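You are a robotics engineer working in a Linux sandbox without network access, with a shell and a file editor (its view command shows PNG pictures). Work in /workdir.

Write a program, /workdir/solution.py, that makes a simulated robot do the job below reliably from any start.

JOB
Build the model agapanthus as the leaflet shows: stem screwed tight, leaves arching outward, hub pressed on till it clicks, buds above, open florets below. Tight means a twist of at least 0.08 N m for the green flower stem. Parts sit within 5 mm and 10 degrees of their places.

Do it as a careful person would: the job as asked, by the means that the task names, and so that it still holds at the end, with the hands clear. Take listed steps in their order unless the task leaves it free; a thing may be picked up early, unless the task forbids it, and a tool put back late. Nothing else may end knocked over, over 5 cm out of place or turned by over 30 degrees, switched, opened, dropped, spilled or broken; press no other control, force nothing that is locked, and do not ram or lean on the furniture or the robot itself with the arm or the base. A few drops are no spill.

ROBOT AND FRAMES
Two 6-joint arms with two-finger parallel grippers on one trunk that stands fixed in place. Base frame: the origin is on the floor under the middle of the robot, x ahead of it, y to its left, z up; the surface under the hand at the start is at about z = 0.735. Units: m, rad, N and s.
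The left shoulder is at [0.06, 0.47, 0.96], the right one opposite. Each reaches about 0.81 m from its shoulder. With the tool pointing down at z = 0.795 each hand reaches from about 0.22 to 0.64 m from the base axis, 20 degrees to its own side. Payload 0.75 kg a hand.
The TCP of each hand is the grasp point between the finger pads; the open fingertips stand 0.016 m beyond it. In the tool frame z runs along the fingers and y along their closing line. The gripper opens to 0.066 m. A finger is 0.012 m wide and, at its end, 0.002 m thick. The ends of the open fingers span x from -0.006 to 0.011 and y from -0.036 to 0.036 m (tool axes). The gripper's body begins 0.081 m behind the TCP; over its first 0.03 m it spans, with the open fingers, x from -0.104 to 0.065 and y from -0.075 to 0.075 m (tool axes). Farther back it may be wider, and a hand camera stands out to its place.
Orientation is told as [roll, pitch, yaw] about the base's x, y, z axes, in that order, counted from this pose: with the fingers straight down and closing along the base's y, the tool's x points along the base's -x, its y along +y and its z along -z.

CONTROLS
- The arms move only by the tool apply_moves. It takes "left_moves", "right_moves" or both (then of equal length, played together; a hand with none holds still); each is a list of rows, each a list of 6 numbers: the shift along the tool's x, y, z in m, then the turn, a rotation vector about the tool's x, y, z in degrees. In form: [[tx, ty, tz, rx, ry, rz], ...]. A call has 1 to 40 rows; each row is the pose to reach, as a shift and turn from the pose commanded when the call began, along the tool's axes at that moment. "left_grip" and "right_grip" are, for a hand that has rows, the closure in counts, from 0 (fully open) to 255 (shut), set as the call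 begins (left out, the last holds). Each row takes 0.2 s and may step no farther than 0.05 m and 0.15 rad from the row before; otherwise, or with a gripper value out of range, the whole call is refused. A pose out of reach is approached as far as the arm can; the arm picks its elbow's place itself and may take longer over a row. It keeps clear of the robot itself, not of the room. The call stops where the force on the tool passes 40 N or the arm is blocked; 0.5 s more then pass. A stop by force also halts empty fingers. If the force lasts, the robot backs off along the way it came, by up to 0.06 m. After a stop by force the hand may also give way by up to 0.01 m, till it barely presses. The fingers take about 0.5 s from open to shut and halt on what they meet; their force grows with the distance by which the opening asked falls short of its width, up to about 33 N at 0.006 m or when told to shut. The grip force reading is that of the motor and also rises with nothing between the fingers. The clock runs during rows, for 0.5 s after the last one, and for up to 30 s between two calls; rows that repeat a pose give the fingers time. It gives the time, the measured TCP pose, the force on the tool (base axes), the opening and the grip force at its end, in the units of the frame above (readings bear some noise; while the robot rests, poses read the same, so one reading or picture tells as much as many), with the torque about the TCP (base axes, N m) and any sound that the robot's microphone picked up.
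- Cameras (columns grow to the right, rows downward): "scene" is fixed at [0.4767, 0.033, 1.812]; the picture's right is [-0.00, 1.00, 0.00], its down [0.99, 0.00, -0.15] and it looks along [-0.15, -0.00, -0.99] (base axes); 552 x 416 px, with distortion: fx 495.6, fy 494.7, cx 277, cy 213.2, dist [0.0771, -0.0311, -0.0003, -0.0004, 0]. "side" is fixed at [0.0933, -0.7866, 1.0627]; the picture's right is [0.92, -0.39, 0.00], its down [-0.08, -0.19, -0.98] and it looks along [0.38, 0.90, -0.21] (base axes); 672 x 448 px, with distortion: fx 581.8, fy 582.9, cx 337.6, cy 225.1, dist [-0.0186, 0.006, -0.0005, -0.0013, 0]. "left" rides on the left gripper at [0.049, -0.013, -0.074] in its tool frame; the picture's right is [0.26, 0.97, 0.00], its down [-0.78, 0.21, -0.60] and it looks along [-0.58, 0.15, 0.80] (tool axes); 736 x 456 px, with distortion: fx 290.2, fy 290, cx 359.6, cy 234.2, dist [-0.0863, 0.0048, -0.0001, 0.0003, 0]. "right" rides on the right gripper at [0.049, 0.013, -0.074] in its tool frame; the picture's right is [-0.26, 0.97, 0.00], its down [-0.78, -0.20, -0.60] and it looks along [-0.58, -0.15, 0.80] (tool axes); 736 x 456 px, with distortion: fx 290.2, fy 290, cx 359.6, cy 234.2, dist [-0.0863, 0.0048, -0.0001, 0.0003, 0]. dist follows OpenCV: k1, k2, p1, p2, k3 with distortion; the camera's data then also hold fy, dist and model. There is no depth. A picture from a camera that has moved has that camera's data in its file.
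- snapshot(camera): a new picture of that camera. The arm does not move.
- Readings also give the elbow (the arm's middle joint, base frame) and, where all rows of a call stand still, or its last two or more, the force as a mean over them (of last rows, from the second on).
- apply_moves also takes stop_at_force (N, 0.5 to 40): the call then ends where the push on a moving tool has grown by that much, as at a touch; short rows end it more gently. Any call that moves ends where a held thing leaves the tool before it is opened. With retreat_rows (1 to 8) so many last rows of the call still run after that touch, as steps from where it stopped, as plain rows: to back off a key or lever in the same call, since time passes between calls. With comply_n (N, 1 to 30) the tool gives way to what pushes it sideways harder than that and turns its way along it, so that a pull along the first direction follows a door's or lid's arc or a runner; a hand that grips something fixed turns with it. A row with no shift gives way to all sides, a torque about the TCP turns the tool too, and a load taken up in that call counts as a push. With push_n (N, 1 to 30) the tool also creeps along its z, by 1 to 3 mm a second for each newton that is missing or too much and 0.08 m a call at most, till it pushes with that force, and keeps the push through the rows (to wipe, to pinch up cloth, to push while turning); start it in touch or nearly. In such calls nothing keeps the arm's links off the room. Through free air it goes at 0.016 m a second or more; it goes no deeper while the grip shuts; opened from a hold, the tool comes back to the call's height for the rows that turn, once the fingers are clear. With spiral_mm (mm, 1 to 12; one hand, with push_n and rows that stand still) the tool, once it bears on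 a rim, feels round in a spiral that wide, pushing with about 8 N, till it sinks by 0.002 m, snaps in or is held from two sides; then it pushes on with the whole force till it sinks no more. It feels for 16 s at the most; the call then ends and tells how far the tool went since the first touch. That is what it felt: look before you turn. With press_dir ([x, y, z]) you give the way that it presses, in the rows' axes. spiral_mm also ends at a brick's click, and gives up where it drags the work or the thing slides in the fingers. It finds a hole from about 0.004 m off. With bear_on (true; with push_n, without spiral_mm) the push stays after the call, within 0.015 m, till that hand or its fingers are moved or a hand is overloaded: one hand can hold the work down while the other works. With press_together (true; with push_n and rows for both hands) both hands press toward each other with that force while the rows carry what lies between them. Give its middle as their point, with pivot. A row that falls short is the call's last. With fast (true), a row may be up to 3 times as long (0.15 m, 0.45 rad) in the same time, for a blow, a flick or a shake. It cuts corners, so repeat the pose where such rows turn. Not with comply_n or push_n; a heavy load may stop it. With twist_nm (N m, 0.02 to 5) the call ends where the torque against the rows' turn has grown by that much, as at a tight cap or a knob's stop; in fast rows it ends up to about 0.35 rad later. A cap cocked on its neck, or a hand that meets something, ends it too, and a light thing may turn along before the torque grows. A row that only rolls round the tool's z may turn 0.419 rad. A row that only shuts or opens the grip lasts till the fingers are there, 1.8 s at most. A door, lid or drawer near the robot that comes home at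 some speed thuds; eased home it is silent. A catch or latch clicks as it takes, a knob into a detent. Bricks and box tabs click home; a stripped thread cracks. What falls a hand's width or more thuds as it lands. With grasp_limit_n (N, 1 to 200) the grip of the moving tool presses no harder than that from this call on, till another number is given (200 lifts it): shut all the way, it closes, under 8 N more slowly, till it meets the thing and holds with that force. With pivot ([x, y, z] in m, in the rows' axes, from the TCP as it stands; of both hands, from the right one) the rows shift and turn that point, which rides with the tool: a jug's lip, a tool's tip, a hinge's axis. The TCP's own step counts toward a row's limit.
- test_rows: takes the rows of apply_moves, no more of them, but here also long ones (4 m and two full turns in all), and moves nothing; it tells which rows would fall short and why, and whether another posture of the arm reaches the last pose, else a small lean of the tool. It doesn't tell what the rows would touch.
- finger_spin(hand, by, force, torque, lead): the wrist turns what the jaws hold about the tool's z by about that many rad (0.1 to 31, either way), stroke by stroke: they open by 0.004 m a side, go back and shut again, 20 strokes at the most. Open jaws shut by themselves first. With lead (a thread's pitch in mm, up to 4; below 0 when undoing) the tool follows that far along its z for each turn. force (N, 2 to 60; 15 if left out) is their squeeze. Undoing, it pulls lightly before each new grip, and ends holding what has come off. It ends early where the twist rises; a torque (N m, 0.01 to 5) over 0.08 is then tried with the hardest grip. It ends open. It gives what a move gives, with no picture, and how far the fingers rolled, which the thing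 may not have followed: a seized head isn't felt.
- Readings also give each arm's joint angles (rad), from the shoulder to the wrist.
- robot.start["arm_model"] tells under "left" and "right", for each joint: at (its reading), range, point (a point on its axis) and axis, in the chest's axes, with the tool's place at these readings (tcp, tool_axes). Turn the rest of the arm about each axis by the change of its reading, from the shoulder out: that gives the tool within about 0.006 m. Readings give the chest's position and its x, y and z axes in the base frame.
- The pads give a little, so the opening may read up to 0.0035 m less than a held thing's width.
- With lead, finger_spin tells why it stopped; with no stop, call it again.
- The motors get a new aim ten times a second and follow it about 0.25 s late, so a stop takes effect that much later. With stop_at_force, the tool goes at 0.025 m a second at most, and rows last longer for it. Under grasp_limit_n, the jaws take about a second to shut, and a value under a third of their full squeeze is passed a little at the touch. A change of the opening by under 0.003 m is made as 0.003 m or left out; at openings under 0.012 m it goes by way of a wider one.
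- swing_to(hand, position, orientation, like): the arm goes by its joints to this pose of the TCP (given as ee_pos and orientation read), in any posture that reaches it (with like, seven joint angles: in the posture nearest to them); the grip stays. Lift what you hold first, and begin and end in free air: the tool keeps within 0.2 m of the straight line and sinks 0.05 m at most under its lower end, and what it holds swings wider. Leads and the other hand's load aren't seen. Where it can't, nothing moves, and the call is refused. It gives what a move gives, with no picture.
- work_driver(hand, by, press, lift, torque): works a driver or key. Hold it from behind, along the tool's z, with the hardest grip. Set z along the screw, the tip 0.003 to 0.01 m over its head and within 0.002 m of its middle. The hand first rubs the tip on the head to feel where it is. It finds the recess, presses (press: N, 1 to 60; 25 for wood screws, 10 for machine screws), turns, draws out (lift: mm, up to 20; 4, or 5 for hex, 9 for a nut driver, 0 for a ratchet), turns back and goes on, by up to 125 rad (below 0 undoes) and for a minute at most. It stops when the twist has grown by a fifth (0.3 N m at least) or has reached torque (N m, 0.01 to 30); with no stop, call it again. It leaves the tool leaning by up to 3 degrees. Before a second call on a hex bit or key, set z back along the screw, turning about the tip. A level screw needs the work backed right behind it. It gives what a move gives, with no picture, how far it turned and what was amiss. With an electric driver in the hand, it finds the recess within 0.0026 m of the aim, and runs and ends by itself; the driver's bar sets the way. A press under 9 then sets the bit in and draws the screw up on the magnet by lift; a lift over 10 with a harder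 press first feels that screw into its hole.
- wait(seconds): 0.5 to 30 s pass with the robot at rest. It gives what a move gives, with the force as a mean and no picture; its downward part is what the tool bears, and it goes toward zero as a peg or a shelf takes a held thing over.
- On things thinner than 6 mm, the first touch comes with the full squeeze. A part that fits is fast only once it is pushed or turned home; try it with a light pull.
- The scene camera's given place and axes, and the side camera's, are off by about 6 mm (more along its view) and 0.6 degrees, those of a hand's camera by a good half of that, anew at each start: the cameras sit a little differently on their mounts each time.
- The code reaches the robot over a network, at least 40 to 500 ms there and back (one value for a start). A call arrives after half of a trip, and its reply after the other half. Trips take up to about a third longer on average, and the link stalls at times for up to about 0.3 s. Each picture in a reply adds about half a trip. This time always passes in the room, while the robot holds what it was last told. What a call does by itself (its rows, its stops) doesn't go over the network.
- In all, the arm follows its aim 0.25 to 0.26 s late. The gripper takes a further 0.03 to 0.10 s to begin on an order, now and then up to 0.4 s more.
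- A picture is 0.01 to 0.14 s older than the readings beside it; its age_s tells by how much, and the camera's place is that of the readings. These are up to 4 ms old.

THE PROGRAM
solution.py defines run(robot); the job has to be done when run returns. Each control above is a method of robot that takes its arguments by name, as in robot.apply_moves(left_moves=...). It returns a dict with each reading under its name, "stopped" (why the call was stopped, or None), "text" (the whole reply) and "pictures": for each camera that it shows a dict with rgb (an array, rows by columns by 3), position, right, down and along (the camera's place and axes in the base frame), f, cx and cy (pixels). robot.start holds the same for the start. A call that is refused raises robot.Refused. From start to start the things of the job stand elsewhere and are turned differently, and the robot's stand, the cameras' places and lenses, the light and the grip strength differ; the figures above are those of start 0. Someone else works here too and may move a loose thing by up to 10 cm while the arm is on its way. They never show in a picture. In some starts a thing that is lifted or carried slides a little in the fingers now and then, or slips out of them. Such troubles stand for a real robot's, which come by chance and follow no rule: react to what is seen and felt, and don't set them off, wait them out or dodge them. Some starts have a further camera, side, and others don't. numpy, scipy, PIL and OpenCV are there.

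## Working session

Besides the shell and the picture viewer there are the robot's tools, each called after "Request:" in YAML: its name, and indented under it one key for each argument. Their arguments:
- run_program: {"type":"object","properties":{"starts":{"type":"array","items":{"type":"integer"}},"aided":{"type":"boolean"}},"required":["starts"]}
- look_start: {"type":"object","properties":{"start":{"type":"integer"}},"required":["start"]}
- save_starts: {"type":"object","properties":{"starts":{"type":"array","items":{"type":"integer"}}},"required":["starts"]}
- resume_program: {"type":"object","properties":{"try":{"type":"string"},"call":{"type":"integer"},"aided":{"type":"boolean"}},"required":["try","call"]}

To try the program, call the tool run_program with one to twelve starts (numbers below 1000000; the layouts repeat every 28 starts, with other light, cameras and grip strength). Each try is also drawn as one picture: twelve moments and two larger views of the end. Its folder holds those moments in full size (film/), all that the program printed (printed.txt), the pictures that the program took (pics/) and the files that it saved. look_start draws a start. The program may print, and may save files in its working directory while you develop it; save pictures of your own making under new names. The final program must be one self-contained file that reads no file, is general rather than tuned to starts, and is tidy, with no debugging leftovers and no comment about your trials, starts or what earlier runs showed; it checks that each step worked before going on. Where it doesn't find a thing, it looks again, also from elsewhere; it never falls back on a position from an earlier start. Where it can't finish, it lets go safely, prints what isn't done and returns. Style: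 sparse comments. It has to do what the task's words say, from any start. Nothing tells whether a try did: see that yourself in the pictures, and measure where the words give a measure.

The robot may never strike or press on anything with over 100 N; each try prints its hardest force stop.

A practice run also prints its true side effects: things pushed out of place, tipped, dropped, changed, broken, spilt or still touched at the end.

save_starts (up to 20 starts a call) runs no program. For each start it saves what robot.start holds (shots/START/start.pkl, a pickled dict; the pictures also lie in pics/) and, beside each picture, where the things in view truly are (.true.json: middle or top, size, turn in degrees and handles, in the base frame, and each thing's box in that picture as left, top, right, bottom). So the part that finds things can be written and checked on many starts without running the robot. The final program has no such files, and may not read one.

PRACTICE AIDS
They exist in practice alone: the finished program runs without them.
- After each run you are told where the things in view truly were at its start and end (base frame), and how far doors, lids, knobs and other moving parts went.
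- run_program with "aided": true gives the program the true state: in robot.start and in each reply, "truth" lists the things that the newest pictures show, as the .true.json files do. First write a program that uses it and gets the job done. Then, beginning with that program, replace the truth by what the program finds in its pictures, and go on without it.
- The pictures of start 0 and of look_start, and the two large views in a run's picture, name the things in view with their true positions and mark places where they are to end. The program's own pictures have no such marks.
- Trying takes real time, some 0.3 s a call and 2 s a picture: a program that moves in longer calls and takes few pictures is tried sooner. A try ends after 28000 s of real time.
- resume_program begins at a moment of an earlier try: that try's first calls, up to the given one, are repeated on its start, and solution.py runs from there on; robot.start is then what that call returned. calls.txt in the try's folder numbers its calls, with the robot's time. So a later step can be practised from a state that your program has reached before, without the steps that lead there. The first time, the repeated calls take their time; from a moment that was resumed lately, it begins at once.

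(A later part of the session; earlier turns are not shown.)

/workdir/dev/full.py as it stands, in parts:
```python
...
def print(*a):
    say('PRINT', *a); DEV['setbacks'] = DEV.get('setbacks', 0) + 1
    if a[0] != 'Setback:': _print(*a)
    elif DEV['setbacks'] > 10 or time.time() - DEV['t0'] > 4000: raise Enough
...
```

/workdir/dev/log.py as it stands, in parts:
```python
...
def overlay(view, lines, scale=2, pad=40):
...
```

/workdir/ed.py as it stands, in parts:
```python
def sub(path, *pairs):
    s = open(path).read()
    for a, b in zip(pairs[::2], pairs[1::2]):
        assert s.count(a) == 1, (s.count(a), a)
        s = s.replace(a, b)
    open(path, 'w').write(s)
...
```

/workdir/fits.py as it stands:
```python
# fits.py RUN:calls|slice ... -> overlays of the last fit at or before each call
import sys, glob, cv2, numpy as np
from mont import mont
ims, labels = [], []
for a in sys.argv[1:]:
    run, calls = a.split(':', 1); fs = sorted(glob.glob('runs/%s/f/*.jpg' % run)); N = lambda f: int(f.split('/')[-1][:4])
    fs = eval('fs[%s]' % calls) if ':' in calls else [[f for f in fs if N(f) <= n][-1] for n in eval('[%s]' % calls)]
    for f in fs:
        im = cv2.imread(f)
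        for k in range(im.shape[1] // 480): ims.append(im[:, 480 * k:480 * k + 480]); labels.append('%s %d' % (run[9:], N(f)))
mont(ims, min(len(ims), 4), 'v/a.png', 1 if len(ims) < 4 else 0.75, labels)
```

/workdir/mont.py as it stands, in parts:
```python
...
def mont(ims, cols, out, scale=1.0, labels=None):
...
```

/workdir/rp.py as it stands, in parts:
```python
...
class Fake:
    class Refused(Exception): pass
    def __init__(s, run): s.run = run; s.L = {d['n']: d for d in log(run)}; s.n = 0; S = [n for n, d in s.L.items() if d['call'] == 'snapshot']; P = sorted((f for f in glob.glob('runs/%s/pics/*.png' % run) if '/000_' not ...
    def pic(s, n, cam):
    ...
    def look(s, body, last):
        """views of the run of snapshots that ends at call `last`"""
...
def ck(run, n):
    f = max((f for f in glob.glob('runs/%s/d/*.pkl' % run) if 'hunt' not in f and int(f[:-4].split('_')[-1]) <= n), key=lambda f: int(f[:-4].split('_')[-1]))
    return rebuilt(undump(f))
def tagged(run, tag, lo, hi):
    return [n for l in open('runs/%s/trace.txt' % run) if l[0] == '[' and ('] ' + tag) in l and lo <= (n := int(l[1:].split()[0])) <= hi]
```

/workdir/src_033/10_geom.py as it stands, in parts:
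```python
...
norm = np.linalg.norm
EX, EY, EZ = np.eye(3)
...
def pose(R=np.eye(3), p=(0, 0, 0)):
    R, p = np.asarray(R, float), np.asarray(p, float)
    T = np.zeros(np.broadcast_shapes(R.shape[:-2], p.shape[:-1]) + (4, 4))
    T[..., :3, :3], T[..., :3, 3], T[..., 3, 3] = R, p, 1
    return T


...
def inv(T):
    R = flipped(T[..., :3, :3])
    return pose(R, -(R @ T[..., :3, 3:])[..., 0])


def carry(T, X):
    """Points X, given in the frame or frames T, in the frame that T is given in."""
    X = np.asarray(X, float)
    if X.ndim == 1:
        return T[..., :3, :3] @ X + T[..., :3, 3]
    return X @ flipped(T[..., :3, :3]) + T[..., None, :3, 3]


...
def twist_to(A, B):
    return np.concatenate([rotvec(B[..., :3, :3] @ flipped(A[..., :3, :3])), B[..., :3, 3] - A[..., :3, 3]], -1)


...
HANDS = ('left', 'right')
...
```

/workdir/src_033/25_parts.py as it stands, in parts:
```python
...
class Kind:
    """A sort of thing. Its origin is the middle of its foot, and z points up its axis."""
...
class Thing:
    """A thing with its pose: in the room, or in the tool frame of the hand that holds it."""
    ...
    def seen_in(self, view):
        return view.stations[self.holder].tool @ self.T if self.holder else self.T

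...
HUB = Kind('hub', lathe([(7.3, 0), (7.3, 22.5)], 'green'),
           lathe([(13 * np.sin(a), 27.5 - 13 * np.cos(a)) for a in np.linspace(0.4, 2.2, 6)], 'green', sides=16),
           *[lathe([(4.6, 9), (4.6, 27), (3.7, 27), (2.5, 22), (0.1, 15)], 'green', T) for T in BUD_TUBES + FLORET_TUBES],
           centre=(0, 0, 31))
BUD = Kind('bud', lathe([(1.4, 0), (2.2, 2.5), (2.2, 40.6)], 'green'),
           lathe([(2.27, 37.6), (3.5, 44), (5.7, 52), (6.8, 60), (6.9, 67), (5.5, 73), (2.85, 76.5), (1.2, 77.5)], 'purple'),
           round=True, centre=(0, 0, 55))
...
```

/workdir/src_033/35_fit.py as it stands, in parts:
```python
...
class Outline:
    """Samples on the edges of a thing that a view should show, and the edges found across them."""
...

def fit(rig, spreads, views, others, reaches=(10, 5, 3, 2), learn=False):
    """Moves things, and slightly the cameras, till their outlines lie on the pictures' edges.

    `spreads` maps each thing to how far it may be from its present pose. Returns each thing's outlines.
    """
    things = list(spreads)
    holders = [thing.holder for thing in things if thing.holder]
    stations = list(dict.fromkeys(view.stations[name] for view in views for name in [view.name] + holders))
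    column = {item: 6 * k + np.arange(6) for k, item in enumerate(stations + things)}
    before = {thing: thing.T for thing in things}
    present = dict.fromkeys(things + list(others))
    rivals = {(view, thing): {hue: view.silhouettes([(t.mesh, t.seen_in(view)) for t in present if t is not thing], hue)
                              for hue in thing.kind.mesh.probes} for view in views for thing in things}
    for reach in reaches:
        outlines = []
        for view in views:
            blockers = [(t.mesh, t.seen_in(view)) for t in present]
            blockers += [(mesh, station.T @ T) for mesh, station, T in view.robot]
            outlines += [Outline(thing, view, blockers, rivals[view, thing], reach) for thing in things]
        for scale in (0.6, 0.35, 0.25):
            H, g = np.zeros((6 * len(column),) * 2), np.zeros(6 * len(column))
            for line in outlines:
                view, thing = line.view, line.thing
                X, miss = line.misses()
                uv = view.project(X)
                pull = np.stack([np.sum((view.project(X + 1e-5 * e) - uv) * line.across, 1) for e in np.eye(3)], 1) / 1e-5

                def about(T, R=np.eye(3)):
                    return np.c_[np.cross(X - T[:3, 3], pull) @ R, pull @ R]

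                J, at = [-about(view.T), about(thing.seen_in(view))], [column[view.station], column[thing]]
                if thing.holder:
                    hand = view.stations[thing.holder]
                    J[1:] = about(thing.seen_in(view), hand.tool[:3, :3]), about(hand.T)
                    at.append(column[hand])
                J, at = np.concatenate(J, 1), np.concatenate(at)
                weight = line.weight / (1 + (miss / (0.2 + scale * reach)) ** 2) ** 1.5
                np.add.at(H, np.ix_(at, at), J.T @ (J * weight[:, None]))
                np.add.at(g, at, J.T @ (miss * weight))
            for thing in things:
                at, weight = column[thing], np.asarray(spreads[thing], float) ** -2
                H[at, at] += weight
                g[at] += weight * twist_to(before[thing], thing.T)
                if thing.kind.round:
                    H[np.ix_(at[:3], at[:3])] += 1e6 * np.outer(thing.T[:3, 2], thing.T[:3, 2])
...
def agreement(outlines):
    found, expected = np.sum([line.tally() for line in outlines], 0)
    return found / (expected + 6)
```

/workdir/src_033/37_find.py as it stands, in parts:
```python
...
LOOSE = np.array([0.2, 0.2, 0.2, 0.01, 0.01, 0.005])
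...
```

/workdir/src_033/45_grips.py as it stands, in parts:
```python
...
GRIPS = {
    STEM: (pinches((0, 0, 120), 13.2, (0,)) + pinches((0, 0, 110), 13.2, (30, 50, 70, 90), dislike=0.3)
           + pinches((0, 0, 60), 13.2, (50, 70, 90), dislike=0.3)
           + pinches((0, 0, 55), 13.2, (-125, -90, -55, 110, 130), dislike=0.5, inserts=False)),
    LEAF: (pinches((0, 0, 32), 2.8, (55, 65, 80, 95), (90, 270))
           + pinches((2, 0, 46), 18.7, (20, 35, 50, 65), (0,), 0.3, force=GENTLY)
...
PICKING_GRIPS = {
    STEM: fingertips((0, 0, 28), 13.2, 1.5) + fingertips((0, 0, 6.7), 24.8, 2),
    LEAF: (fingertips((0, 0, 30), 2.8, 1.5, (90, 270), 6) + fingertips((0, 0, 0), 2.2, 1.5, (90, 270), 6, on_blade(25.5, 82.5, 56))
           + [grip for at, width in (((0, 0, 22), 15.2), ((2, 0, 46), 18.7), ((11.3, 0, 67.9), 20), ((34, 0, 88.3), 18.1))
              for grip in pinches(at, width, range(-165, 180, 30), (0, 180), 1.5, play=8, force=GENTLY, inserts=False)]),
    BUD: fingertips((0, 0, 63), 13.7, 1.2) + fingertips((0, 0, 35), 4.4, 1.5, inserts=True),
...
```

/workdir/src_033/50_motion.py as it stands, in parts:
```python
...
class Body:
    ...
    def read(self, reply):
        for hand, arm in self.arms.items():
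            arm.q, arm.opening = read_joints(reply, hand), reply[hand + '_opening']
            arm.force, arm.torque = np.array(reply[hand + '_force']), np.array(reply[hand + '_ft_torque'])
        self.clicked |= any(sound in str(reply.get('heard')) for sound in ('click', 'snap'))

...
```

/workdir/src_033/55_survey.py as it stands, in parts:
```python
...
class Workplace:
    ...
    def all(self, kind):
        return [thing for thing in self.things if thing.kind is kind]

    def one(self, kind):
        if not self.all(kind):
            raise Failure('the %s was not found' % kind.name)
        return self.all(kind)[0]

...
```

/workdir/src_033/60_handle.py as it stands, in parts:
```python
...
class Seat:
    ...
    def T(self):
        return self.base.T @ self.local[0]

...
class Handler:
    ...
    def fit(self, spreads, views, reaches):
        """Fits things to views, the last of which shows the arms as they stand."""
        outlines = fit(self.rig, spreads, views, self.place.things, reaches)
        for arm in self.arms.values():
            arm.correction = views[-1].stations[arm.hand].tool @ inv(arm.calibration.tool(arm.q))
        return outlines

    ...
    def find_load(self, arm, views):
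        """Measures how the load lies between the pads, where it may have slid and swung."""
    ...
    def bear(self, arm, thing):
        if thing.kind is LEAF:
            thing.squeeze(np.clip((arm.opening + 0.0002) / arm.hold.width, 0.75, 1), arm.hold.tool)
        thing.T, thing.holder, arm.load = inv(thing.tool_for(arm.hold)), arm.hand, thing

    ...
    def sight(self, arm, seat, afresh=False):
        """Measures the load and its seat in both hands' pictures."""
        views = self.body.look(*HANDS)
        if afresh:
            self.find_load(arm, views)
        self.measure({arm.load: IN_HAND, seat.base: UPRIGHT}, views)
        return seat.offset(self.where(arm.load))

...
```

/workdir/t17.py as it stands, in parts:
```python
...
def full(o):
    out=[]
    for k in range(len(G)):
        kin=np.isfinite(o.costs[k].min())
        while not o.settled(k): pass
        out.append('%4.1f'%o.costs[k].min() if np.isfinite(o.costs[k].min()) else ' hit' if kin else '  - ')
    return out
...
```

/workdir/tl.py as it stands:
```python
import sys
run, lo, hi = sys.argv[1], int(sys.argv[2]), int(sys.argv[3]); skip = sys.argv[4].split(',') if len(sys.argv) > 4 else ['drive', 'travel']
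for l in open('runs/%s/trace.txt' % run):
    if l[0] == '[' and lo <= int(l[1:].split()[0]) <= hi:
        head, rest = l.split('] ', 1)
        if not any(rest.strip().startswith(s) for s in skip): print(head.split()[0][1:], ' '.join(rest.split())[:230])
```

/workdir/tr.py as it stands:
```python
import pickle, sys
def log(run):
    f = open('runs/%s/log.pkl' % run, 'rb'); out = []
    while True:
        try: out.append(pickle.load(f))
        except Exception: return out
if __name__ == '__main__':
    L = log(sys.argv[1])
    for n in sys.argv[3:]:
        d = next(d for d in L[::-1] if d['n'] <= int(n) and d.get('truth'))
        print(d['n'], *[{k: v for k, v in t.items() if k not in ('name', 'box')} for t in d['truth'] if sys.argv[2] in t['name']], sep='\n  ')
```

```bash
cd /workdir; cat t31.py; grep -n -A42 "^class Thing" src/25_parts.py; python tl.py 033_start0 935 1145 drive,travel,measure | cut -c1-130 | awk '{ if ($2=="sight") printf "[%s %s/%s/%s] ", $1,$4,$7,$9; else print }';  python fits.py 033_start0:954,1000,1038,1140
```

```text
# replay of the first two sights of each insertion: logged agreement -> new
from rp import *
import re
run = sys.argv[1]; kinds = sys.argv[2].split(','); F = Fake(run); T = [(int(l[1:].split()[0]), l.split('] ', 1)[1].strip()) for l in open('runs/%s/trace.txt' % run) if l[0] == '[']
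IMS = []
nums = lambda s: np.array(re.findall(r'-?\d+\.?\d*', s), float)
for i, (n, l) in enumerate(T):
    if l.startswith('POINT') and 'recover' not in l: name, take = l.split()[1], None
    if l.startswith('TAKE'): take, gi = nums(l)[:3] / 1000, int(l.split()[-2])
    if l.startswith('PASS'): gi = int(l.split()[2])
    if l.startswith('INSERT') and take is not None and l.split()[1] in kinds:
        b = state('%s/d/%s' % (run, name)); h = b.handler; arm = b.arms[l.split()[2]]; seat = b.seats[int(nums(name)[0])]
        t = min(b.place.all(seat.kind), key=lambda t: norm(t.T[:3, 3] - take)); arm.hold = (GRIPS[t.kind] + PICKING_GRIPS.get(t.kind, []))[gi]
        S = [k for k in range(i, min(i + 60, len(T))) if T[k][1].startswith('sight')][:2]
        if not S: continue
        t0 = time.time(); out = []
        try:
            V = F.look(b.body, n); h.bear(arm, t); h.find_load(arm, V)
            for k in S:
                V = F.look(b.body, T[k][0])
                if k == S[0]: h.fit({seat.base: UPRIGHT}, V, (10, 5, 3)); h.find_load(arm, V)
                o = h.fit({t: IN_HAND, seat.base: UPRIGHT}, V, (10, 5, 3, 2)); old = nums(T[k - 1][1])
                out.append('%.2f,%.2f>%.2f,%.2f d%.1f' % (*old[:2], *[agreement(x) for x in o.values()], norm(old[2:5] - t.T[:3, 3] * 1e3)))
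            if 'scale' in sys.argv and arm.hold.force != GENTLY:
                out = ['open %.1f' % (arm.opening * 1e3), 'w', arm.hold.width]
                for sc in (1, 0.9, 0.85, 0.8, 0.75, 0.7, 0.6):
                    t.mesh = squeezed(t.kind.mesh, arm.hold, sc); out.append('%.2f' % agreement(h.fit({t: IN_HAND}, V, (20, 10, 5, 3, 2))[t]))
            if str(n) in sys.argv: IMS += [overlay(v, [x for x in o[t] if x.view is v]) for v in V]; mont(IMS, 4, 'v/a.png', 0.8)
        except Lost: out.append('LOST')
        print(run[9:], n, t.kind.name, gi, *out, 'swing %.0f' % np.degrees(angle(t.T[:3, 2], arm.hold.tool[2, :3])), '%.1fs' % (time.time() - t0))
34:class Thing:
35-    """A thing with its pose: in the room, or in the tool frame of the hand that holds it."""
36-    riders, squash = (), np.eye(4)
37-
38-    def __init__(self, kind, T, holder=None):
39-        self.kind, self.mesh, self.T, self.holder = kind, kind.mesh, T, holder
40-
41-    def seen_in(self, view):
42-        return view.stations[self.holder].tool @ self.T if self.holder else self.T
43-
44-    def move(self, T, apart=()):
45-        for rider in self.riders:
46-            if rider not in apart:
47-                rider.move(T @ inv(self.T) @ rider.T, apart)
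48-        self.T = T
49-
50-    def squeeze(self, share, tool=np.eye(4)):
51-        """Narrows its shape along the closing line of a hand."""
52-        squash = tool @ np.diag([1, share, 1, 1]) @ inv(tool)
53-        self.squash = inv(rigid(squash)) @ squash
54-        bodies = [(carry(self.squash, corners), faces, tone) for corners, faces, tone in self.kind.mesh.bodies]
55-        self.mesh = Mesh(*bodies) if share < 1 else self.kind.mesh
56-
57-    def tool_for(self, grip):
58-        return rigid(self.squash @ grip.tool @ shift(PAD)) @ shift(-PAD)
59-
60-    @property
61-    def stack(self):
62-        """It and all that is built onto it."""
63-        return [self] + [thing for rider in self.riders for thing in rider.stack]
64-
65-    @property
66-    def centre(self):
67-        return carry(self.T, self.kind.centre)
68-
69-
70-def socket(tilt, turn):
71-    return shift(0.0275 * EZ) @ spin(np.radians(turn)) @ spin(np.radians(tilt), 1)
72-
73-
74-BUD_TUBES = [socket(0, 0)] + [socket(32, 36 + 72 * k) for k in range(5)]
75-FLORET_TUBES = [socket(62, 72 * k) for k in range(5)]
76-ON_STUD, ON_SPIGOT = shift(0.0405 * EZ), shift(0.1339 * EZ)
937 CLOSEUPS [ 0.399 -0.063 0.966] []
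937 confirm True 0.86 floret [365.4 -36.5 944.3] z[ 0.72 -0.59 0.36] yaw -40
937 HOLDS True floret [ 0.7 -0.2 6.2]
937 POINT floret14_937
937 TAKE floret [380.9 444. 736.1] z[0.97 0.06 0.24] yaw 121 left 20 0.3
950 grip left 0.0111
952 INSERT floret left 0.5
955 PRINT Setback: the hub is not where it should be
955 POINT recover_955
960 CLOSEUPS [ 0.357 -0.029 0.765] []
968 confirm True 0.96 plinth [356.6 -29.9 734.8] z[0. 0. 1.] yaw 68
972 CLOSEUPS [ 0.356 -0.03 0.833] []
972 confirm True 0.94 stem [356.4 -30. 775. ] z[0. 0. 1.] yaw 68
972 HOLDS True stem [ 0.1 -0.3 0.1]
972 CLOSEUPS [0.374 0.015 0.812] []
972 confirm True 0.94 leaf [368. -0.5 759.5] z[0.02 0.06 1. ] yaw 68
972 HOLDS True leaf [0.4 0. 3.8]
972 CLOSEUPS [ 0.312 -0.012 0.812] []
972 confirm True 0.95 leaf [327.1 -18.3 759.7] z[-0.06 0.03 1. ] yaw 158
972 HOLDS True leaf [0.5 0.1 3.7]
972 CLOSEUPS [ 0.339 -0.074 0.812] []
972 confirm True 0.91 leaf [344.7 -59.3 759.6] z[-0.02 -0.06 1. ] yaw -112
972 HOLDS True leaf [ 0.4 -0. 3.7]
972 CLOSEUPS [ 0.401 -0.047 0.812] []
972 confirm True 0.95 leaf [385.7 -41.5 759.6] z[ 0.06 -0.02 1. ] yaw -22
972 HOLDS True leaf [0.4 0. 3.8]
972 CLOSEUPS [ 0.357 -0.029 0.941] []
972 confirm True 0.89 hub [356.6 -29.3 909.8] z[ 0. -0. 1.] yaw -40
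972 HOLDS True hub [0.6 0.9 0.8]
972 CLOSEUPS [ 0.356 -0.035 1.006] []
972 confirm True 0.86 bud [356.9 -30.2 950.8] z[-0.03 0.11 0.99] yaw -40
972 HOLDS True bud [ 0.8 -0.2 6.8]
972 CLOSEUPS [ 0.395 -0.036 0.994] []
972 confirm True 0.89 bud [363.4 -30.1 949.1] z[ 0.61 -0.07 0.79] yaw -4
972 HOLDS True bud [ 0.6 -0. 5.7]
972 CLOSEUPS [0.369 0.008 0.993] []
972 confirm True 0.73 bud [359.3 -23.2 949.1] z[0.24 0.57 0.78] yaw 68
972 HOLDS True bud [ 0.6 -0.1 6.5]
972 CLOSEUPS [ 0.327 -0.002 0.992] []
972 confirm True 0.79 bud [351.4 -25.3 949.1] z[-0.47 0.4 0.79] yaw 140
972 HOLDS True bud [ 0.7 -0.1 6.3]
972 CLOSEUPS [ 0.322 -0.051 0.992] []
972 confirm True 0.84 bud [351. -32.8 949.3] z[-0.5 -0.36 0.79] yaw -149
972 HOLDS True bud [ 0.8 -0. 6.3]
972 CLOSEUPS [ 0.368 -0.067 0.993] []
972 confirm True 0.82 bud [358.1 -36.1 949.2] z[ 0.22 -0.56 0.8 ] yaw -76
972 HOLDS True bud [0.6 0. 6.7]
972 CLOSEUPS [ 0.4 -0.065 0.962] []
972 confirm True 0.76 floret [365.7 -37. 944.1] z[ 0.71 -0.59 0.37] yaw -40
972 HOLDS True floret [ 0.6 -0. 6.1]
972 CLOSEUPS [0.404 0.001 0.962] []
972 confirm True 0.81 floret [366.6 -23.3 944.1] z[0.78 0.5 0.37] yaw 32
972 HOLDS True floret [ 0.5 -0.2 6.6]
972 POINT floret14_972
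972 INSERT floret left 0.5
[977 2.1/17.4/7.6] [981 0.6/7.4/0.6] [988 0.6/1.7/0.3] [991 2.3/-3.1/0.9] [994 0.9/6.7/0.6] [996 1.0/6.8/0.4] [1001 0.4/1.5/0.8] [1004 3.3/-3.4/1.8] [1007 1.7/6.7/0.5] [1011 1.0/7.3/1.5] [1019 0.8/2.1/0.0] [1022 0.1/2.4/0.5] [1025 2.4/-3.9/0.2] [1028 0.8/6.4/1.4] [1030 0.8/6.4/1.5] [1037 0.2/2.0/0.5] [1040 3.2/-3.5/1.9] 1042 PRINT Setback: the floret does not go into its seat
1042 POINT recover_1042
1043 POINT floret14_1043
1043 INSERT floret left 0.6
[1047 1.5/15.4/2.7] [1050 0.2/6.9/0.5] [1058 0.7/2.0/0.2] [1066 0.7/2.1/0.4] [1075 2.3/-3.3/0.3] [1078 0.9/6.7/2.6] [1082 1.5/6.6/2.2] [1090 0.8/2.2/0.6] [1098 3.0/2.6/2.9] [1107 1.5/1.6/0.7] [1110 4.8/1.9/3.8] [1113 2.4/3.5/2.8] [1116 0.6/5.3/0.4] [1122 0.5/1.7/0.6] [1125 1.6/1.9/2.1] [1128 2.2/-1.9/1.0] [1131 0.6/7.1/7.1] [1134 1.1/7.3/5.0] [1138 0.1/1.7/1.7] [1141 2.6/-2.3/0.8] 1143 PRINT Setback: the floret does not go into its seat
1143 POINT recover_1143
1144 PUTDOWN left
```

View /workdir/v/a.png

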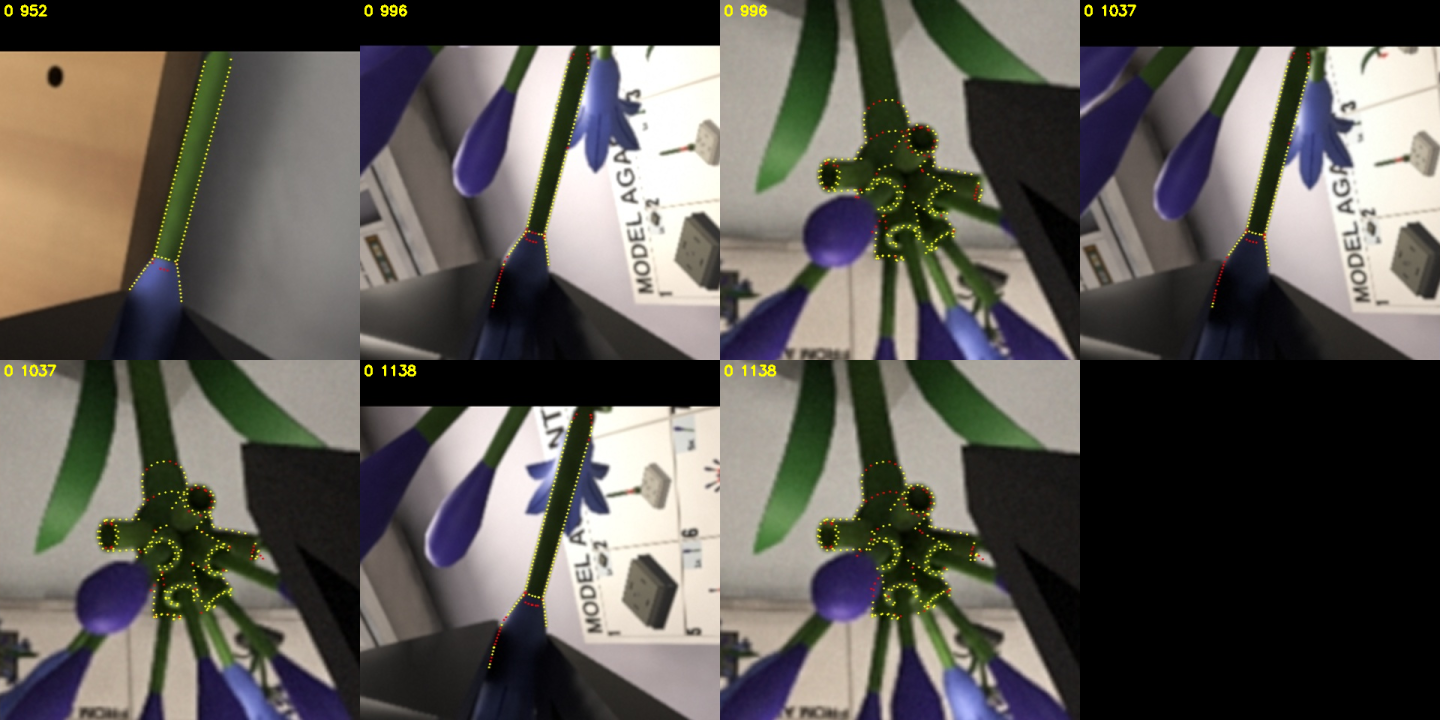

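```bash
cd /workdir; cat > e_.py <<'E'
from ed import *
sub('src/35_fit.py','reaches=(10, 5, 3, 2), learn=False):','reaches=(10, 5, 3, 2), learn=False, guides=()):',
'''its present pose. Returns each thing's outlines.
''','''its present pose. `guides` ride on those things and help
    where these are out of sight. Returns each thing's outlines.
''',
'''    before = {thing: thing.T for thing in things}
''','''    carrier = {part: thing for thing in things for part in thing.stack if part is thing or part in guides}
    before = {thing: thing.T for thing in things}
''',
"for hue in thing.kind.mesh.probes} for view in views for thing in things}","for hue in thing.kind.mesh.probes} for view in views for thing in carrier}",
"rivals[view, thing], reach) for thing in things]","rivals[view, thing], reach) for thing in carrier]",
"view, thing = line.view, line.thing\n","view, thing = line.view, carrier[line.thing]\n",
"weight = line.weight / (1","weight = line.weight * (1 if line.thing is thing else 0.03) / (1")
sub('src/60_handle.py','''        outlines = fit(self.rig, spreads, views, self.place.things, reaches)
''','''        flowers = [rider for thing in spreads if thing.kind is HUB for rider in thing.riders]
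        outlines = fit(self.rig, spreads, views, self.place.things, reaches, guides=flowers)
''')
E
python e_.py; cat > t37.py <<'E'
# t37.py RUN:insertcall ... : replay all sights of an insertion
from rp import *
import re
for a in sys.argv[1:]:
    run,n=a.split(':'); F=Fake(run); T=[(int(l[1:].split()[0]), l.split('] ', 1)[1].strip()) for l in open('runs/%s/trace.txt' % run) if l[0] == '[']
    for n in eval('[%s]'%n):
        i=next(k for k,(m,l) in enumerate(T) if m==n and l.startswith('INSERT')); b=ck(run,n); h=b.handler; arm=b.arms[T[i][1].split()[2]]
        name=[l for m,l in T[:i] if l.startswith('POINT') and 'recover' not in l][-1]; seat=b.seats[int(re.findall(r'\d+',name)[0])]
        if not arm.load:
            l=[l for m,l in T[:i] if l.startswith('TAKE')][-1]; take=np.array(re.findall(r'-?\d+\.?\d*', l), float)[:3]/1000; gi=int(l.split()[-2])
            l=[l for m,l in T[:i] if l.startswith(('TAKE','PASS'))][-1]
            if l[0]=='P': gi=int(l.split()[2])
            t=min(b.place.all(seat.kind), key=lambda t: norm(t.T[:3, 3] - take)); arm.hold=(GRIPS[t.kind] + PICKING_GRIPS.get(t.kind, []))[gi]
            V=F.look(b.body,n); h.bear(arm,t); h.find_load(arm,V)
        out=[]; t0=time.time(); look=b.body.look
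        for m,l in T[i:]:
            if l.startswith(('CLOSEUPS','PRINT')) or len(out)>8: break
            if l.startswith('sight'):
                b.body.look=look; V=F.look(b.body,m); b.body.look=lambda *a: V
                r=h.sight(arm,seat,afresh=not out); w=l.split(); out.append('%s/%s>%.1f/%.1f'%(w[2],w[5],r[0]*1e3,(r[1]-seat.depth)*1e3))
        print(run[9:],n,*out,(seat.base.T[:3,3]*1e3).round(1),'%.0fs'%(time.time()-t0))
E
python t37.py 033_start2:1085,1189,1456 033_start0:972,899 > o1.txt & python t37.py 033_start5:922,1050 033_start7:1006 033_start14:1093,1199 >o2.txt; wait; cat o1.txt o2.txt
```

```text
2 1085 1.2/17.9>1.1/17.7 0.8/7.5>1.0/7.4 1.2/3.4>1.1/3.4 0.2/1.8>0.3/1.8 1.0/-3.3>1.0/-3.2 0.6/-7.4>0.5/-7.5 0.9/-10.9>0.6/-11.1 0.5/-13.7>0.5/-13.9 [309.4 147.5 911. ] 8s
2 1189 6.1/16.6>3.0/15.4 0.0/7.9>1.9/6.8 1.0/2.1>1.0/1.4 0.3/2.3>1.1/1.5 1.4/0.6>1.4/-0.6 1.1/0.5>1.1/-0.4 1.4/0.5>0.9/-0.7 0.4/5.6>1.7/4.6 0.2/7.1>1.5/6.2 [308.3 144.6 912.3] 8s
2 1456 5.8/16.7>5.0/17.1 1.6/8.2>1.4/8.8 0.9/3.8>0.5/3.2 0.4/1.5>1.8/1.3 1.0/-3.3>2.9/-4.5 2.6/-8.4>4.1/-9.7 1.9/-12.4>3.4/-14.7 1.9/-12.3>2.1/-14.9 2.1/-12.6>3.4/-14.9 [307.2 147.7 912.6] 10s
0 972 2.1/17.4>1.9/17.5 0.6/7.4>0.8/7.5 0.6/1.7>0.8/1.7 2.3/-3.1>2.2/-3.2 0.9/6.7>0.6/6.7 1.0/6.8>0.7/6.9 0.4/1.5>0.6/1.5 3.3/-3.4>3.2/-3.5 1.7/6.7>1.7/6.7 [357.3 -29.4 909.1] 8s
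0 899 0.7/15.2>1.1/15.3 1.0/7.0>1.4/6.9 0.5/2.1>0.9/2.1 0.6/-3.0>0.6/-3.0 0.7/-7.7>0.6/-7.7 0.4/-11.9>0.5/-11.9 0.3/-13.5>0.5/-13.5 [356.3 -28.8 909.9] 6s
5 922 0.4/16.4>0.3/16.3 1.4/5.9>1.7/5.7 0.1/1.9>0.9/1.8 1.4/0.4>1.8/0.3 1.4/0.4>1.8/0.4 1.6/0.4>1.8/0.3 0.5/5.9>1.2/5.9 0.5/6.2>1.2/6.2 0.4/1.7>1.9/1.8 [369.9 -64.1 909.5] 10s
5 1050 6.1/17.8>6.2/17.9 0.1/7.6>0.4/7.7 0.3/2.1>0.3/2.4 1.5/-3.1>1.3/-3.1 0.8/-6.9>0.9/-7.0 0.4/-10.2>0.5/-10.2 0.5/-13.5>0.5/-13.5 [369.8 -64.2 909.8] 7s
7 1006 3.9/18.6>3.6/18.6 0.9/7.1>1.0/7.1 1.0/2.2>0.9/2.2 0.3/1.9>0.3/2.0 1.7/-2.1>1.8/-2.1 1.3/-3.1>1.4/-2.9 0.9/-8.3>1.0/-8.2 0.8/-12.9>0.9/-12.9 [364.1 -73.7 909.9] 9s
14 1093 1.0/15.4>1.8/15.4 0.1/6.4>0.3/6.2 0.5/1.9>0.2/1.7 2.2/-2.6>1.6/-2.8 2.0/7.0>2.5/6.8 1.2/7.1>1.5/7.0 0.7/2.5>0.1/2.3 1.1/2.1>1.3/1.9 0.7/-3.6>1.9/-3.8 [382.3 136.3 909.8] 9s
14 1199 3.0/15.1>2.9/15.1 0.7/6.4>0.8/6.4 0.5/2.2>0.6/2.2 0.7/-4.1>0.7/-3.9 0.4/-9.3>0.4/-9.0 1.6/-12.8>1.4/-12.8 [382.4 136.  909.3] 7s
```

```bash
cd /workdir; python - <<'E'
s=open('t37.py').read()
s=s.replace("        print(run[9:],n,*out","""                if str(m) in os.environ.get('SHOW','').split(','):
                    o=fit(b.place.rig,{t:np.full(6,1e-6) for t in [arm.load,*seat.base.stack]},V,b.place.things,()) if 0 else None
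                    for v in V:
                        bl=[(t.mesh,t.seen_in(v)) for t in b.place.things]+[(me,st.T@X) for me,st,X in v.robot]
                        IMS.append(overlay(v,[Outline(t,v,bl,{},2) for t in [arm.load,*seat.base.stack]],pad=5))
                    mont(IMS,4 if len(IMS)>6 else 2,'v/a.png',1 if len(IMS)<5 else 0.8)
        print(run[9:],n,*out""").replace("import re\n","import re\nIMS=[]\n")
open('t37.py','w').write(s)
E
SHOW=1215,1480 python t37.py 033_start2:1189,1456; grep -h "hub \[" runs/033_start2/trace.txt | sed -E 's/^\[([0-9]+).*hub (\[[^]]*\]).*/\1 \2/' | awk 'NR%6==0' | tr -s ' ' | tr '\n' ';'; python tr.py 033_start2 plinth 700 1100 1215 1480
```

```text
2 1189 6.1/16.6>3.0/15.4 0.0/7.9>1.9/6.8 1.0/2.1>1.0/1.4 0.3/2.3>1.1/1.5 1.4/0.6>1.4/-0.6 1.1/0.5>1.1/-0.4 1.4/0.5>0.9/-0.7 0.4/5.6>1.7/4.6 0.2/7.1>1.5/6.2 [308.3 144.6 912.3] 7s
2 1456 5.8/16.7>5.0/17.1 1.6/8.2>1.4/8.8 0.9/3.8>0.5/3.2 0.4/1.5>1.8/1.3 1.0/-3.3>2.9/-4.5 2.6/-8.4>4.1/-9.7 1.9/-12.4>3.4/-14.7 1.9/-12.3>2.1/-14.9 2.1/-12.6>3.4/-14.9 [307.2 147.7 912.6] 7s
126 [440.2 508.4 769.3];621 [440.7 507.7 766.3];651 [10.1 0.5 52.7];672 [308. 146.2 912.4];723 [308.2 146.8 910.8];755 [307.6 149. 910.6];784 [308.8 146.9 910.7];825 [308.4 147. 910.5];859 [309.9 146. 909.9];883 [310.1 145.7 909.7];923 [310.1 147.4 910.2];948 [309.4 146.4 910.4];989 [309.5 145.9 911.2];1027 [308.8 146.1 909.9];1054 [309.1 146.4 909.3];1090 [309.7 149.2 909.9];1116 [309.6 147.5 911. ];1161 [309.1 146. 909.6];1207 [307.2 145.6 911.6];1230 [307.4 145.8 912. ];1252 [307.6 145.6 911.8];1275 [307.4 146. 911.7];1298 [307.4 147.2 911.6];1328 [307.9 146.3 911.8];1350 [307.8 145.8 911.9];1373 [307.7 146.1 911.7];1406 [307. 147.2 911.4];1462 [305.7 149.4 912.8];1489 [306.8 149.8 912.1];700
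  {'centre': [0.306, 0.143, 0.761], 'size': [0.11, 0.11, 0.052], 'yaw': -73.0, 'tilt': 0, 'foot_top_z': [0.735, 0.787]}
1100
  {'centre': [0.306, 0.143, 0.761], 'size': [0.11, 0.11, 0.052], 'yaw': -73.0, 'tilt': 0, 'foot_top_z': [0.735, 0.787]}
1215
  {'centre': [0.306, 0.143, 0.761], 'size': [0.11, 0.11, 0.052], 'yaw': -73.0, 'tilt': 0, 'foot_top_z': [0.735, 0.787]}
1480
  {'centre': [0.307, 0.144, 0.761], 'size': [0.11, 0.11, 0.052], 'yaw': -73.0, 'tilt': 0, 'foot_top_z': [0.735, 0.787]}
```

View /workdir/v/a.png

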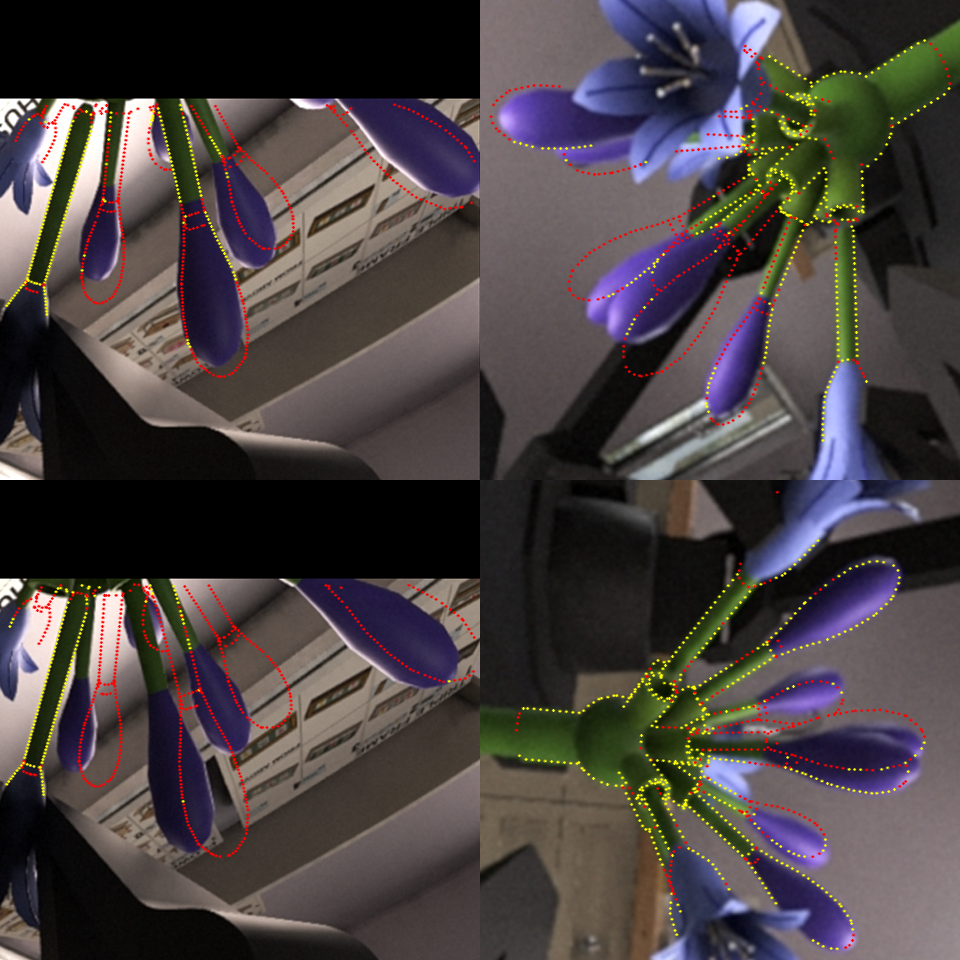

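```bash
cd /workdir; sed -n '/^class Station/,/^class View/p;/^class Rig/,/^class Landmarks/p' src/30_views.py; sed -n '/^class Calibration/,$p' src/10_geom.py; cat > t38.py <<'E'
# apparent pose of the whole model (as inspected after the buds) per camera at the first sight of each floret insertion
from rp import *
for run in sys.argv[1:]:
    F=Fake(run); n0=tagged(run,'POINT floret',0,9999)[0]; b=ck(run,n0); hub=b.place.one(HUB)
    parts=b.plinth.stack; K=Kind('all',*[(carry(inv(hub.T)@t.T,c),f,tone) for t in parts[1:] for c,f,tone in t.mesh.bodies])
    for n in tagged(run,'INSERT floret',0,9999):
        m=tagged(run,'sight',n,9999)[2]; out=[]
        for v in F.look(b.body,m):
            t=Thing(K,hub.T); o=fit(b.place.rig,{t:[.05,.05,.05,.01,.01,.01]},[v],[],(30,15,8,4,2)); w=twist_to(hub.T,t.T)
            out.append('%s %.2f d%s r%s'%(v.name[0],agreement(o[t]),((carry(t.T,0.04*EZ)-carry(hub.T,0.04*EZ))*1e3).round(1),np.degrees(w[:3]).round(1)))
        print(run[9:],m,*out)
E
python t38.py 033_start2 033_start0 > o1.txt & python t38.py 033_start5 033_start14 > o2.txt; wait; cat o1.txt o2.txt
```

```text
class Station:
    """Where a camera stood: its expected pose and the small deviation that pictures have shown."""

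    def __init__(self, spread, expected=None, calibration=None, q=None):
        self.spread = np.repeat(spread, 3)
        self.expected, self.calibration, self.q = expected, calibration, q
        self.deviation = np.zeros(6)
        self.refresh()

    def refresh(self):
        if self.calibration is not None:
            self.expected = self.calibration.camera(self.q)
        self.T = nudged(self.expected, self.deviation)

    @property
    def tool(self):
        return self.T @ inv(self.calibration.mount)


def ramp(x, low, high):
    return np.clip((x - low) / (high - low), 0, 1)


def tint(rgb, name):
    """How well colours fit a kind of material, from 0 to 1."""
    r, g, b = (rgb[..., k].astype(np.float32) for k in range(3))
    if name == 'green':
        return ramp((2 * g - r - b) / (g + 12), 0.14, 0.36) * ramp((g - b) / (g + 12), 0.05, 0.2)
    if name in ('blue', 'purple'):
        depth = ramp((g + 1) / (b + 2), *((0.42, 0.52) if name == 'blue' else (0.62, 0.5)))
        return ramp((b - g) / (b + 12), 0.1, 0.24) * ramp((b - r) / (b + 12), 0.06, 0.2) * depth
    if name == 'wood':
        return ramp((r - b) / (r + 12), 0.22, 0.36) * ramp((r - g) / (r + 12), 0.0, 0.08)
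    if name == 'edge':
        return np.tanh(8 * np.hypot(*np.gradient(np.log(r + g + b + 30))))
    high, low = np.maximum(np.maximum(r, g), b), np.minimum(np.minimum(r, g), b)
    grey = ramp((high - low) / (high + 25), 0.36, 0.24)
    return grey * ramp(high, 110, 60) if name == 'black' else grey


class View:
class Rig:
    """The calibrations of both arms, and how well they are known."""

    def __init__(self, mounts):
        self.arms = {hand: Calibration(hand, mounts[hand]) for hand in HANDS}
        self.mean = np.zeros(36)
        self.certainty = np.diag(np.tile(Calibration.SPREAD, 2) ** -2.0)

    def step(self, stations, H, g, learn):
        """One Gauss-Newton step for normal equations over the stations' twists and further unknowns."""
        n = 6 * len(stations)
        G = np.c_[np.zeros((len(g), 36 * learn)), np.eye(len(g))]
        for k, hand in enumerate(HANDS if learn else ()):
            own = [i for i, s in enumerate(stations) if s.calibration is self.arms[hand]]
            if own:
                for i, slopes in zip(own, self.arms[hand].camera_slopes(np.array([stations[i].q for i in own]))):
                    G[6 * i:6 * i + 6, 18 * k:18 * k + 18] = slopes
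        H, g = G.T @ H @ G, G.T @ g
        at = 36 * learn + np.arange(n)
        weights = np.concatenate([s.spread for s in stations]) ** -2.0
        H[at, at] += weights
        g[at] += weights * np.concatenate([s.deviation for s in stations])
        errors = np.concatenate([self.arms[hand].errors for hand in HANDS])
        if learn:
            H[:36, :36] += self.certainty
            g[:36] += self.certainty @ (errors - self.mean)
        self.covariance = np.linalg.inv(H)
        change = -self.covariance @ g
        if learn:
            for hand, new in zip(HANDS, (errors + change[:36]).reshape(2, 18)):
                self.arms[hand].set(new)
        for station, more in zip(stations, change[at].reshape(-1, 6)):
            station.deviation = station.deviation + more
            station.refresh()
        return G @ change

    def keep(self):
        self.mean = np.concatenate([self.arms[hand].errors for hand in HANDS])
        self.certainty = np.linalg.inv(self.covariance[:36, :36])


class Landmarks:
class Calibration:
    """How an arm differs from its readings: joint zeros, the seat of its base and that of its camera."""
    SPREAD = np.r_[0.015, 0.01, 0.01, 0.06, 0.03, 0.08, [0.002] * 3, [0.004] * 3, [0.008] * 3, [0.004] * 3]

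    def __init__(self, hand, mount):
        self.hand, self.given_mount = hand, mount
        self.set(np.zeros(18))

    def set(self, errors):
        self.errors = errors
        self.zeros = errors[:6]
        seat = shift(shoulder(self.hand))
        self.base = nudged(seat, errors[6:12]) @ inv(seat)
        self.mount = nudged(self.given_mount, errors[12:])

    def tool(self, q):
        return self.base @ fk(self.hand, q + self.zeros)

    def camera(self, q):
        return self.tool(q) @ self.mount

    def joints(self, T, bend=1.0):
        q, stretch = ik(self.hand, inv(self.base) @ T, bend)
        return wrap(q - self.zeros), stretch

    def camera_slopes(self, qs):
        errors, T = self.errors, self.camera(qs)
        slopes = []
        for step in 1e-5 * np.eye(18):
            self.set(errors + step)
            slopes.append(twist_to(T, self.camera(qs)) / 1e-5)
        self.set(errors)
        return np.stack(slopes, -1)
2 1039 l 0.63 d[-0.9 -0.  -1.1] r[0.4 0.2 0.1] r 0.91 d[-0.9  0.6 -0.1] r[ 0.1 -0.   0.1]
2 1103 l 0.40 d[-0.  -3.  -2.2] r[0.6 0.5 1.3] r 0.65 d[-0.9  1.7  0.7] r[ 0.1 -0.1  0.3]
2 1158 l 0.52 d[-3.  -1.  -1.9] r[0.9 0.6 1.3] r 0.68 d[-0.1  0.5 -1. ] r[ 0.3  0.3 -0. ]
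2 1207 l 0.44 d[3.6 0.3 2.9] r[ 4.7 -0.2 -3.3] r 0.52 d[-3.9  1.8  2.8] r[-0.2 -0.   0. ]
2 1321 l 0.51 d[3.  0.3 2.2] r[ 4.9 -0.9 -4.7] r 0.57 d[-3.9  2.2  2. ] r[0.1 0.1 0.1]
2 1477 l 0.43 d[3.6 0.7 2.4] r[ 5.1 -0.7 -4.5] r 0.73 d[-3.8  3.2  3.5] r[0.1 0.1 0.2]
0 868 l 0.69 d[-0.1  0.1 -0.2] r[-0.1 -0.1 -0. ] r 0.94 d[-0.3 -0.   0.3] r[ 0. -0. -0.]
0 921 l 0.55 d[-1.5 -0.3  0.6] r[ 0.5 -0.6 -0. ] r 0.57 d[-0.9 -1.1 -0.6] r[-5.2  2.6 -2. ]
0 988 l 0.47 d[-0.3  0.8 -1. ] r[-0.2  2.9  4. ] r 0.75 d[0.3 0.3 0. ] r[-0.1  0.3 -0. ]
0 988 l 0.47 d[-0.3  0.8 -1. ] r[-0.2  2.9  4. ] r 0.75 d[0.3 0.3 0. ] r[-0.1  0.3 -0. ]
0 1058 l 0.44 d[3.7 1.  1.7] r[-0.9 -1.4  6.3] r 0.68 d[ 1.2  0.3 -1.9] r[-0.1  0.3 -0.1]
0 1185 l 0.48 d[2.5 0.6 0.5] r[-0.8 -1.1  3.1] r 0.69 d[ 0.3 -0.2 -0.9] r[ 0.1 -0.1 -0.4]
0 1245 l 0.72 d[ 0.9  0.4 -0. ] r[-0.5  0.5 -0.3] r 0.70 d[-2.   0.5 -0.5] r[-0.4  2.9 -1.9]
0 1341 l 0.58 d[ 0.4 -1.7  0. ] r[ 1.1 -0.2  0.1] r 0.33 d[-0.3 -0.3 -1.1] r[-5.1  1.1 -0.9]
5 825 l 0.83 d[ 0.3 -0.  -0.3] r[-0.4 -0.   0.3] r 0.87 d[-0.5 -0.5 -0.4] r[0.1 0.1 0.1]
5 895 l 0.63 d[ 0.6 -0.8  1.8] r[ 0.2  0.5 -0. ] r 0.42 d[-0.3 -0.7  0.3] r[ 0.5  2.2 -2.1]
5 938 l 0.70 d[ 0.4  0.3 -0. ] r[ 0.7  0.4 -0.6] r 0.70 d[ 0.4 -0.3 -0.1] r[ 0.2  0.3 -0. ]
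5 1015 l 0.55 d[-0.8  0.3  0.4] r[ 0.3 -0.2 -0.6] r 0.59 d[-0.1 -0.3 -2.1] r[ 0.1  0.1 -0.2]
5 1063 l 0.39 d[-0.5  0.1 -0.7] r[ 2.7  1.8 -5.6] r 0.44 d[ 1.2 -0.8  0.8] r[-0.7  1.5 -1.4]
14 931 l 0.64 d[ 0.4  1.5 -2.1] r[ 3.1 -0.8  3.3] r 0.73 d[ 0.1  0.1 -0.5] r[-0. -0. -0.]
14 986 l 0.73 d[ 0.5  1.6 -0.6] r[-0.5 -0.1  0. ] r 0.74 d[-0.4 -0.1 -0.8] r[-0.2 -0.2  0.1]
14 1062 l 0.52 d[ 0.5 -0.1 -0.5] r[ 0.3 -3.  -0.1] r 0.74 d[ 0.1  0.8 -0.7] r[-0.4 -0.1 -0. ]
14 1108 l 0.45 d[-2.  0. -2.] r[-2.7  0.2 -3.6] r 0.65 d[-0.2 -0.1 -0.3] r[ 0.1 -0.  -0.2]
14 1217 l 0.63 d[-0.5 -0.8  0.2] r[ 0.5 -0.6 -0.1] r 0.37 d[-1.   0.1 -0.7] r[ 1.  -3.4 -2.6]
```

```bash
cd /workdir; cat > t39.py <<'E'
# recalibrate on watcher views of the model: how far does the calibration move?
from rp import *
for run in sys.argv[1:]:
    F=Fake(run); n0=tagged(run,'POINT floret',0,9999)[0]; b=ck(run,n0); rig=b.place.rig; V=[]
    for n in tagged(run,'INSERT floret',0,9999)+tagged(run,'INSERT bud',0,9999):
        V+=F.look(b.body,tagged(run,'measure',n+1,9999)[0])
    V+=[F.look(b.body,n)[0] for n in range(n0-10,n0+1) if F.L[n]['call']=='snapshot']
    things={t:LOOSE*.5 for t in b.plinth.stack if t.kind is not BUD}
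    for v in V: v.station.spread=np.repeat([0.01,0.004],3)
    o=fit(rig,{t:np.full(6,1e-5) for t in things},V,b.place.things,(12,6,3,2))
    print(run,'dev mm',np.array([norm(v.station.deviation[3:])*1e3 for v in V]).round(1),''.join(v.name[0] for v in V))
    e0={h:rig.arms[h].errors.copy() for h in HANDS}
    for v in V: v.station.spread=np.repeat([0.0015,0.0005],3)
    if os.environ.get('LOOSE'): rig.certainty=rig.certainty*0.01
    o=fit(rig,things,V,b.place.things,(3,2),learn=True)
    print(' after',np.array([norm(v.station.deviation[3:])*1e3 for v in V]).round(1))
    for h in HANDS: print(' ',h,'was',(e0[h]*1e3).round(1),'\n      chg',((rig.arms[h].errors-e0[h])*1e3).round(1))
E
python t39.py 033_start2 > o1.txt & python t39.py 033_start0 > o2.txt; wait; cat o1.txt o2.txt
```

```text
033_start2 dev mm [1.6 2.7 1.5 4.4 3.9 5.1 2.9 0.  2.7 2.9 1.3 1.2 2.7 1.7 1.7 1.4 0.8 1.9 1.3] rrrrrrrlrrrrrllllrr
 after [0.3 0.4 0.8 1.2 0.8 1.5 0.9 0.  0.3 0.7 0.9 0.2 0.7 0.7 0.7 0.5 0.9 0.4 0.5]
  left was [ -0.8   2.   -3.6 -15.8   1.4   4.3   1.5  -0.    0.    0.6   0.8  -0.6   1.8  -2.4  -0.1   0.1   0.2   0.4] 
      chg [ 0.  -0.1  0.1 -0.1 -0.1  0.5  0.   0.1  0.   0.1 -0.1  0.1  0.3  0.2 -0.   0.1 -0.   0. ]
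  right was [  8.2  -5.1   5.3  -5.  -37.  109.8  -0.5   2.2   0.1  -0.9  -0.4   3.2   5.1  -1.5   0.6   1.7   4.1  -2.9] 
      chg [-0.5  2.8 -2.8 -1.8  0.7 -2.   0.9  0.6  0.   0.8 -0.1 -1.4  0.6 -0.1  1.5  0.7 -0.3 -2.1]
033_start0 dev mm [0.6 0.5 1.3 0.6 0.3 0.8 0.6 1.2 0.5 0.8 0.6 0.6 0.9 0.7 0.5 0.4 0.3 0.4 0.8 0.9 1.  1. ] rlrrrrllrlrrrrrrlrrrrr
 after [0.2 0.2 0.1 0.3 0.2 0.5 0.3 0.4 0.2 0.3 0.1 0.2 0.3 0.2 0.3 0.2 0.2 0.1 0.3 0.1 0.2 0.3]
  left was [ -0.4   1.3   0.2   0.3 -11.9 -25.7   0.7  -0.5   0.    0.7   2.   -0.1   3.1  -0.2   0.2   0.2   0.6   0. ] 
      chg [ 0.5 -0.4  0.7 -0.1 -0.3  0.8  0.3 -0.2 -0.   0.2 -0.   0.1  0.2  0.  -0.  -0.  -0.   0. ]
  right was [   3.8    7.3  -11.6  -14.9   -0.4 -117.7    0.2    0.4    0.1    0.3    2.8   -0.4    0.3   -2.4   -1.2    0.4    0.4    0.1] 
      chg [-0.5 -1.   0.5  0.4 -0.2 -0.7 -0.3  0.2 -0.  -0.2  0.1 -0.1  0.1 -0.2  0.   0.  -0.1  0. ]
```

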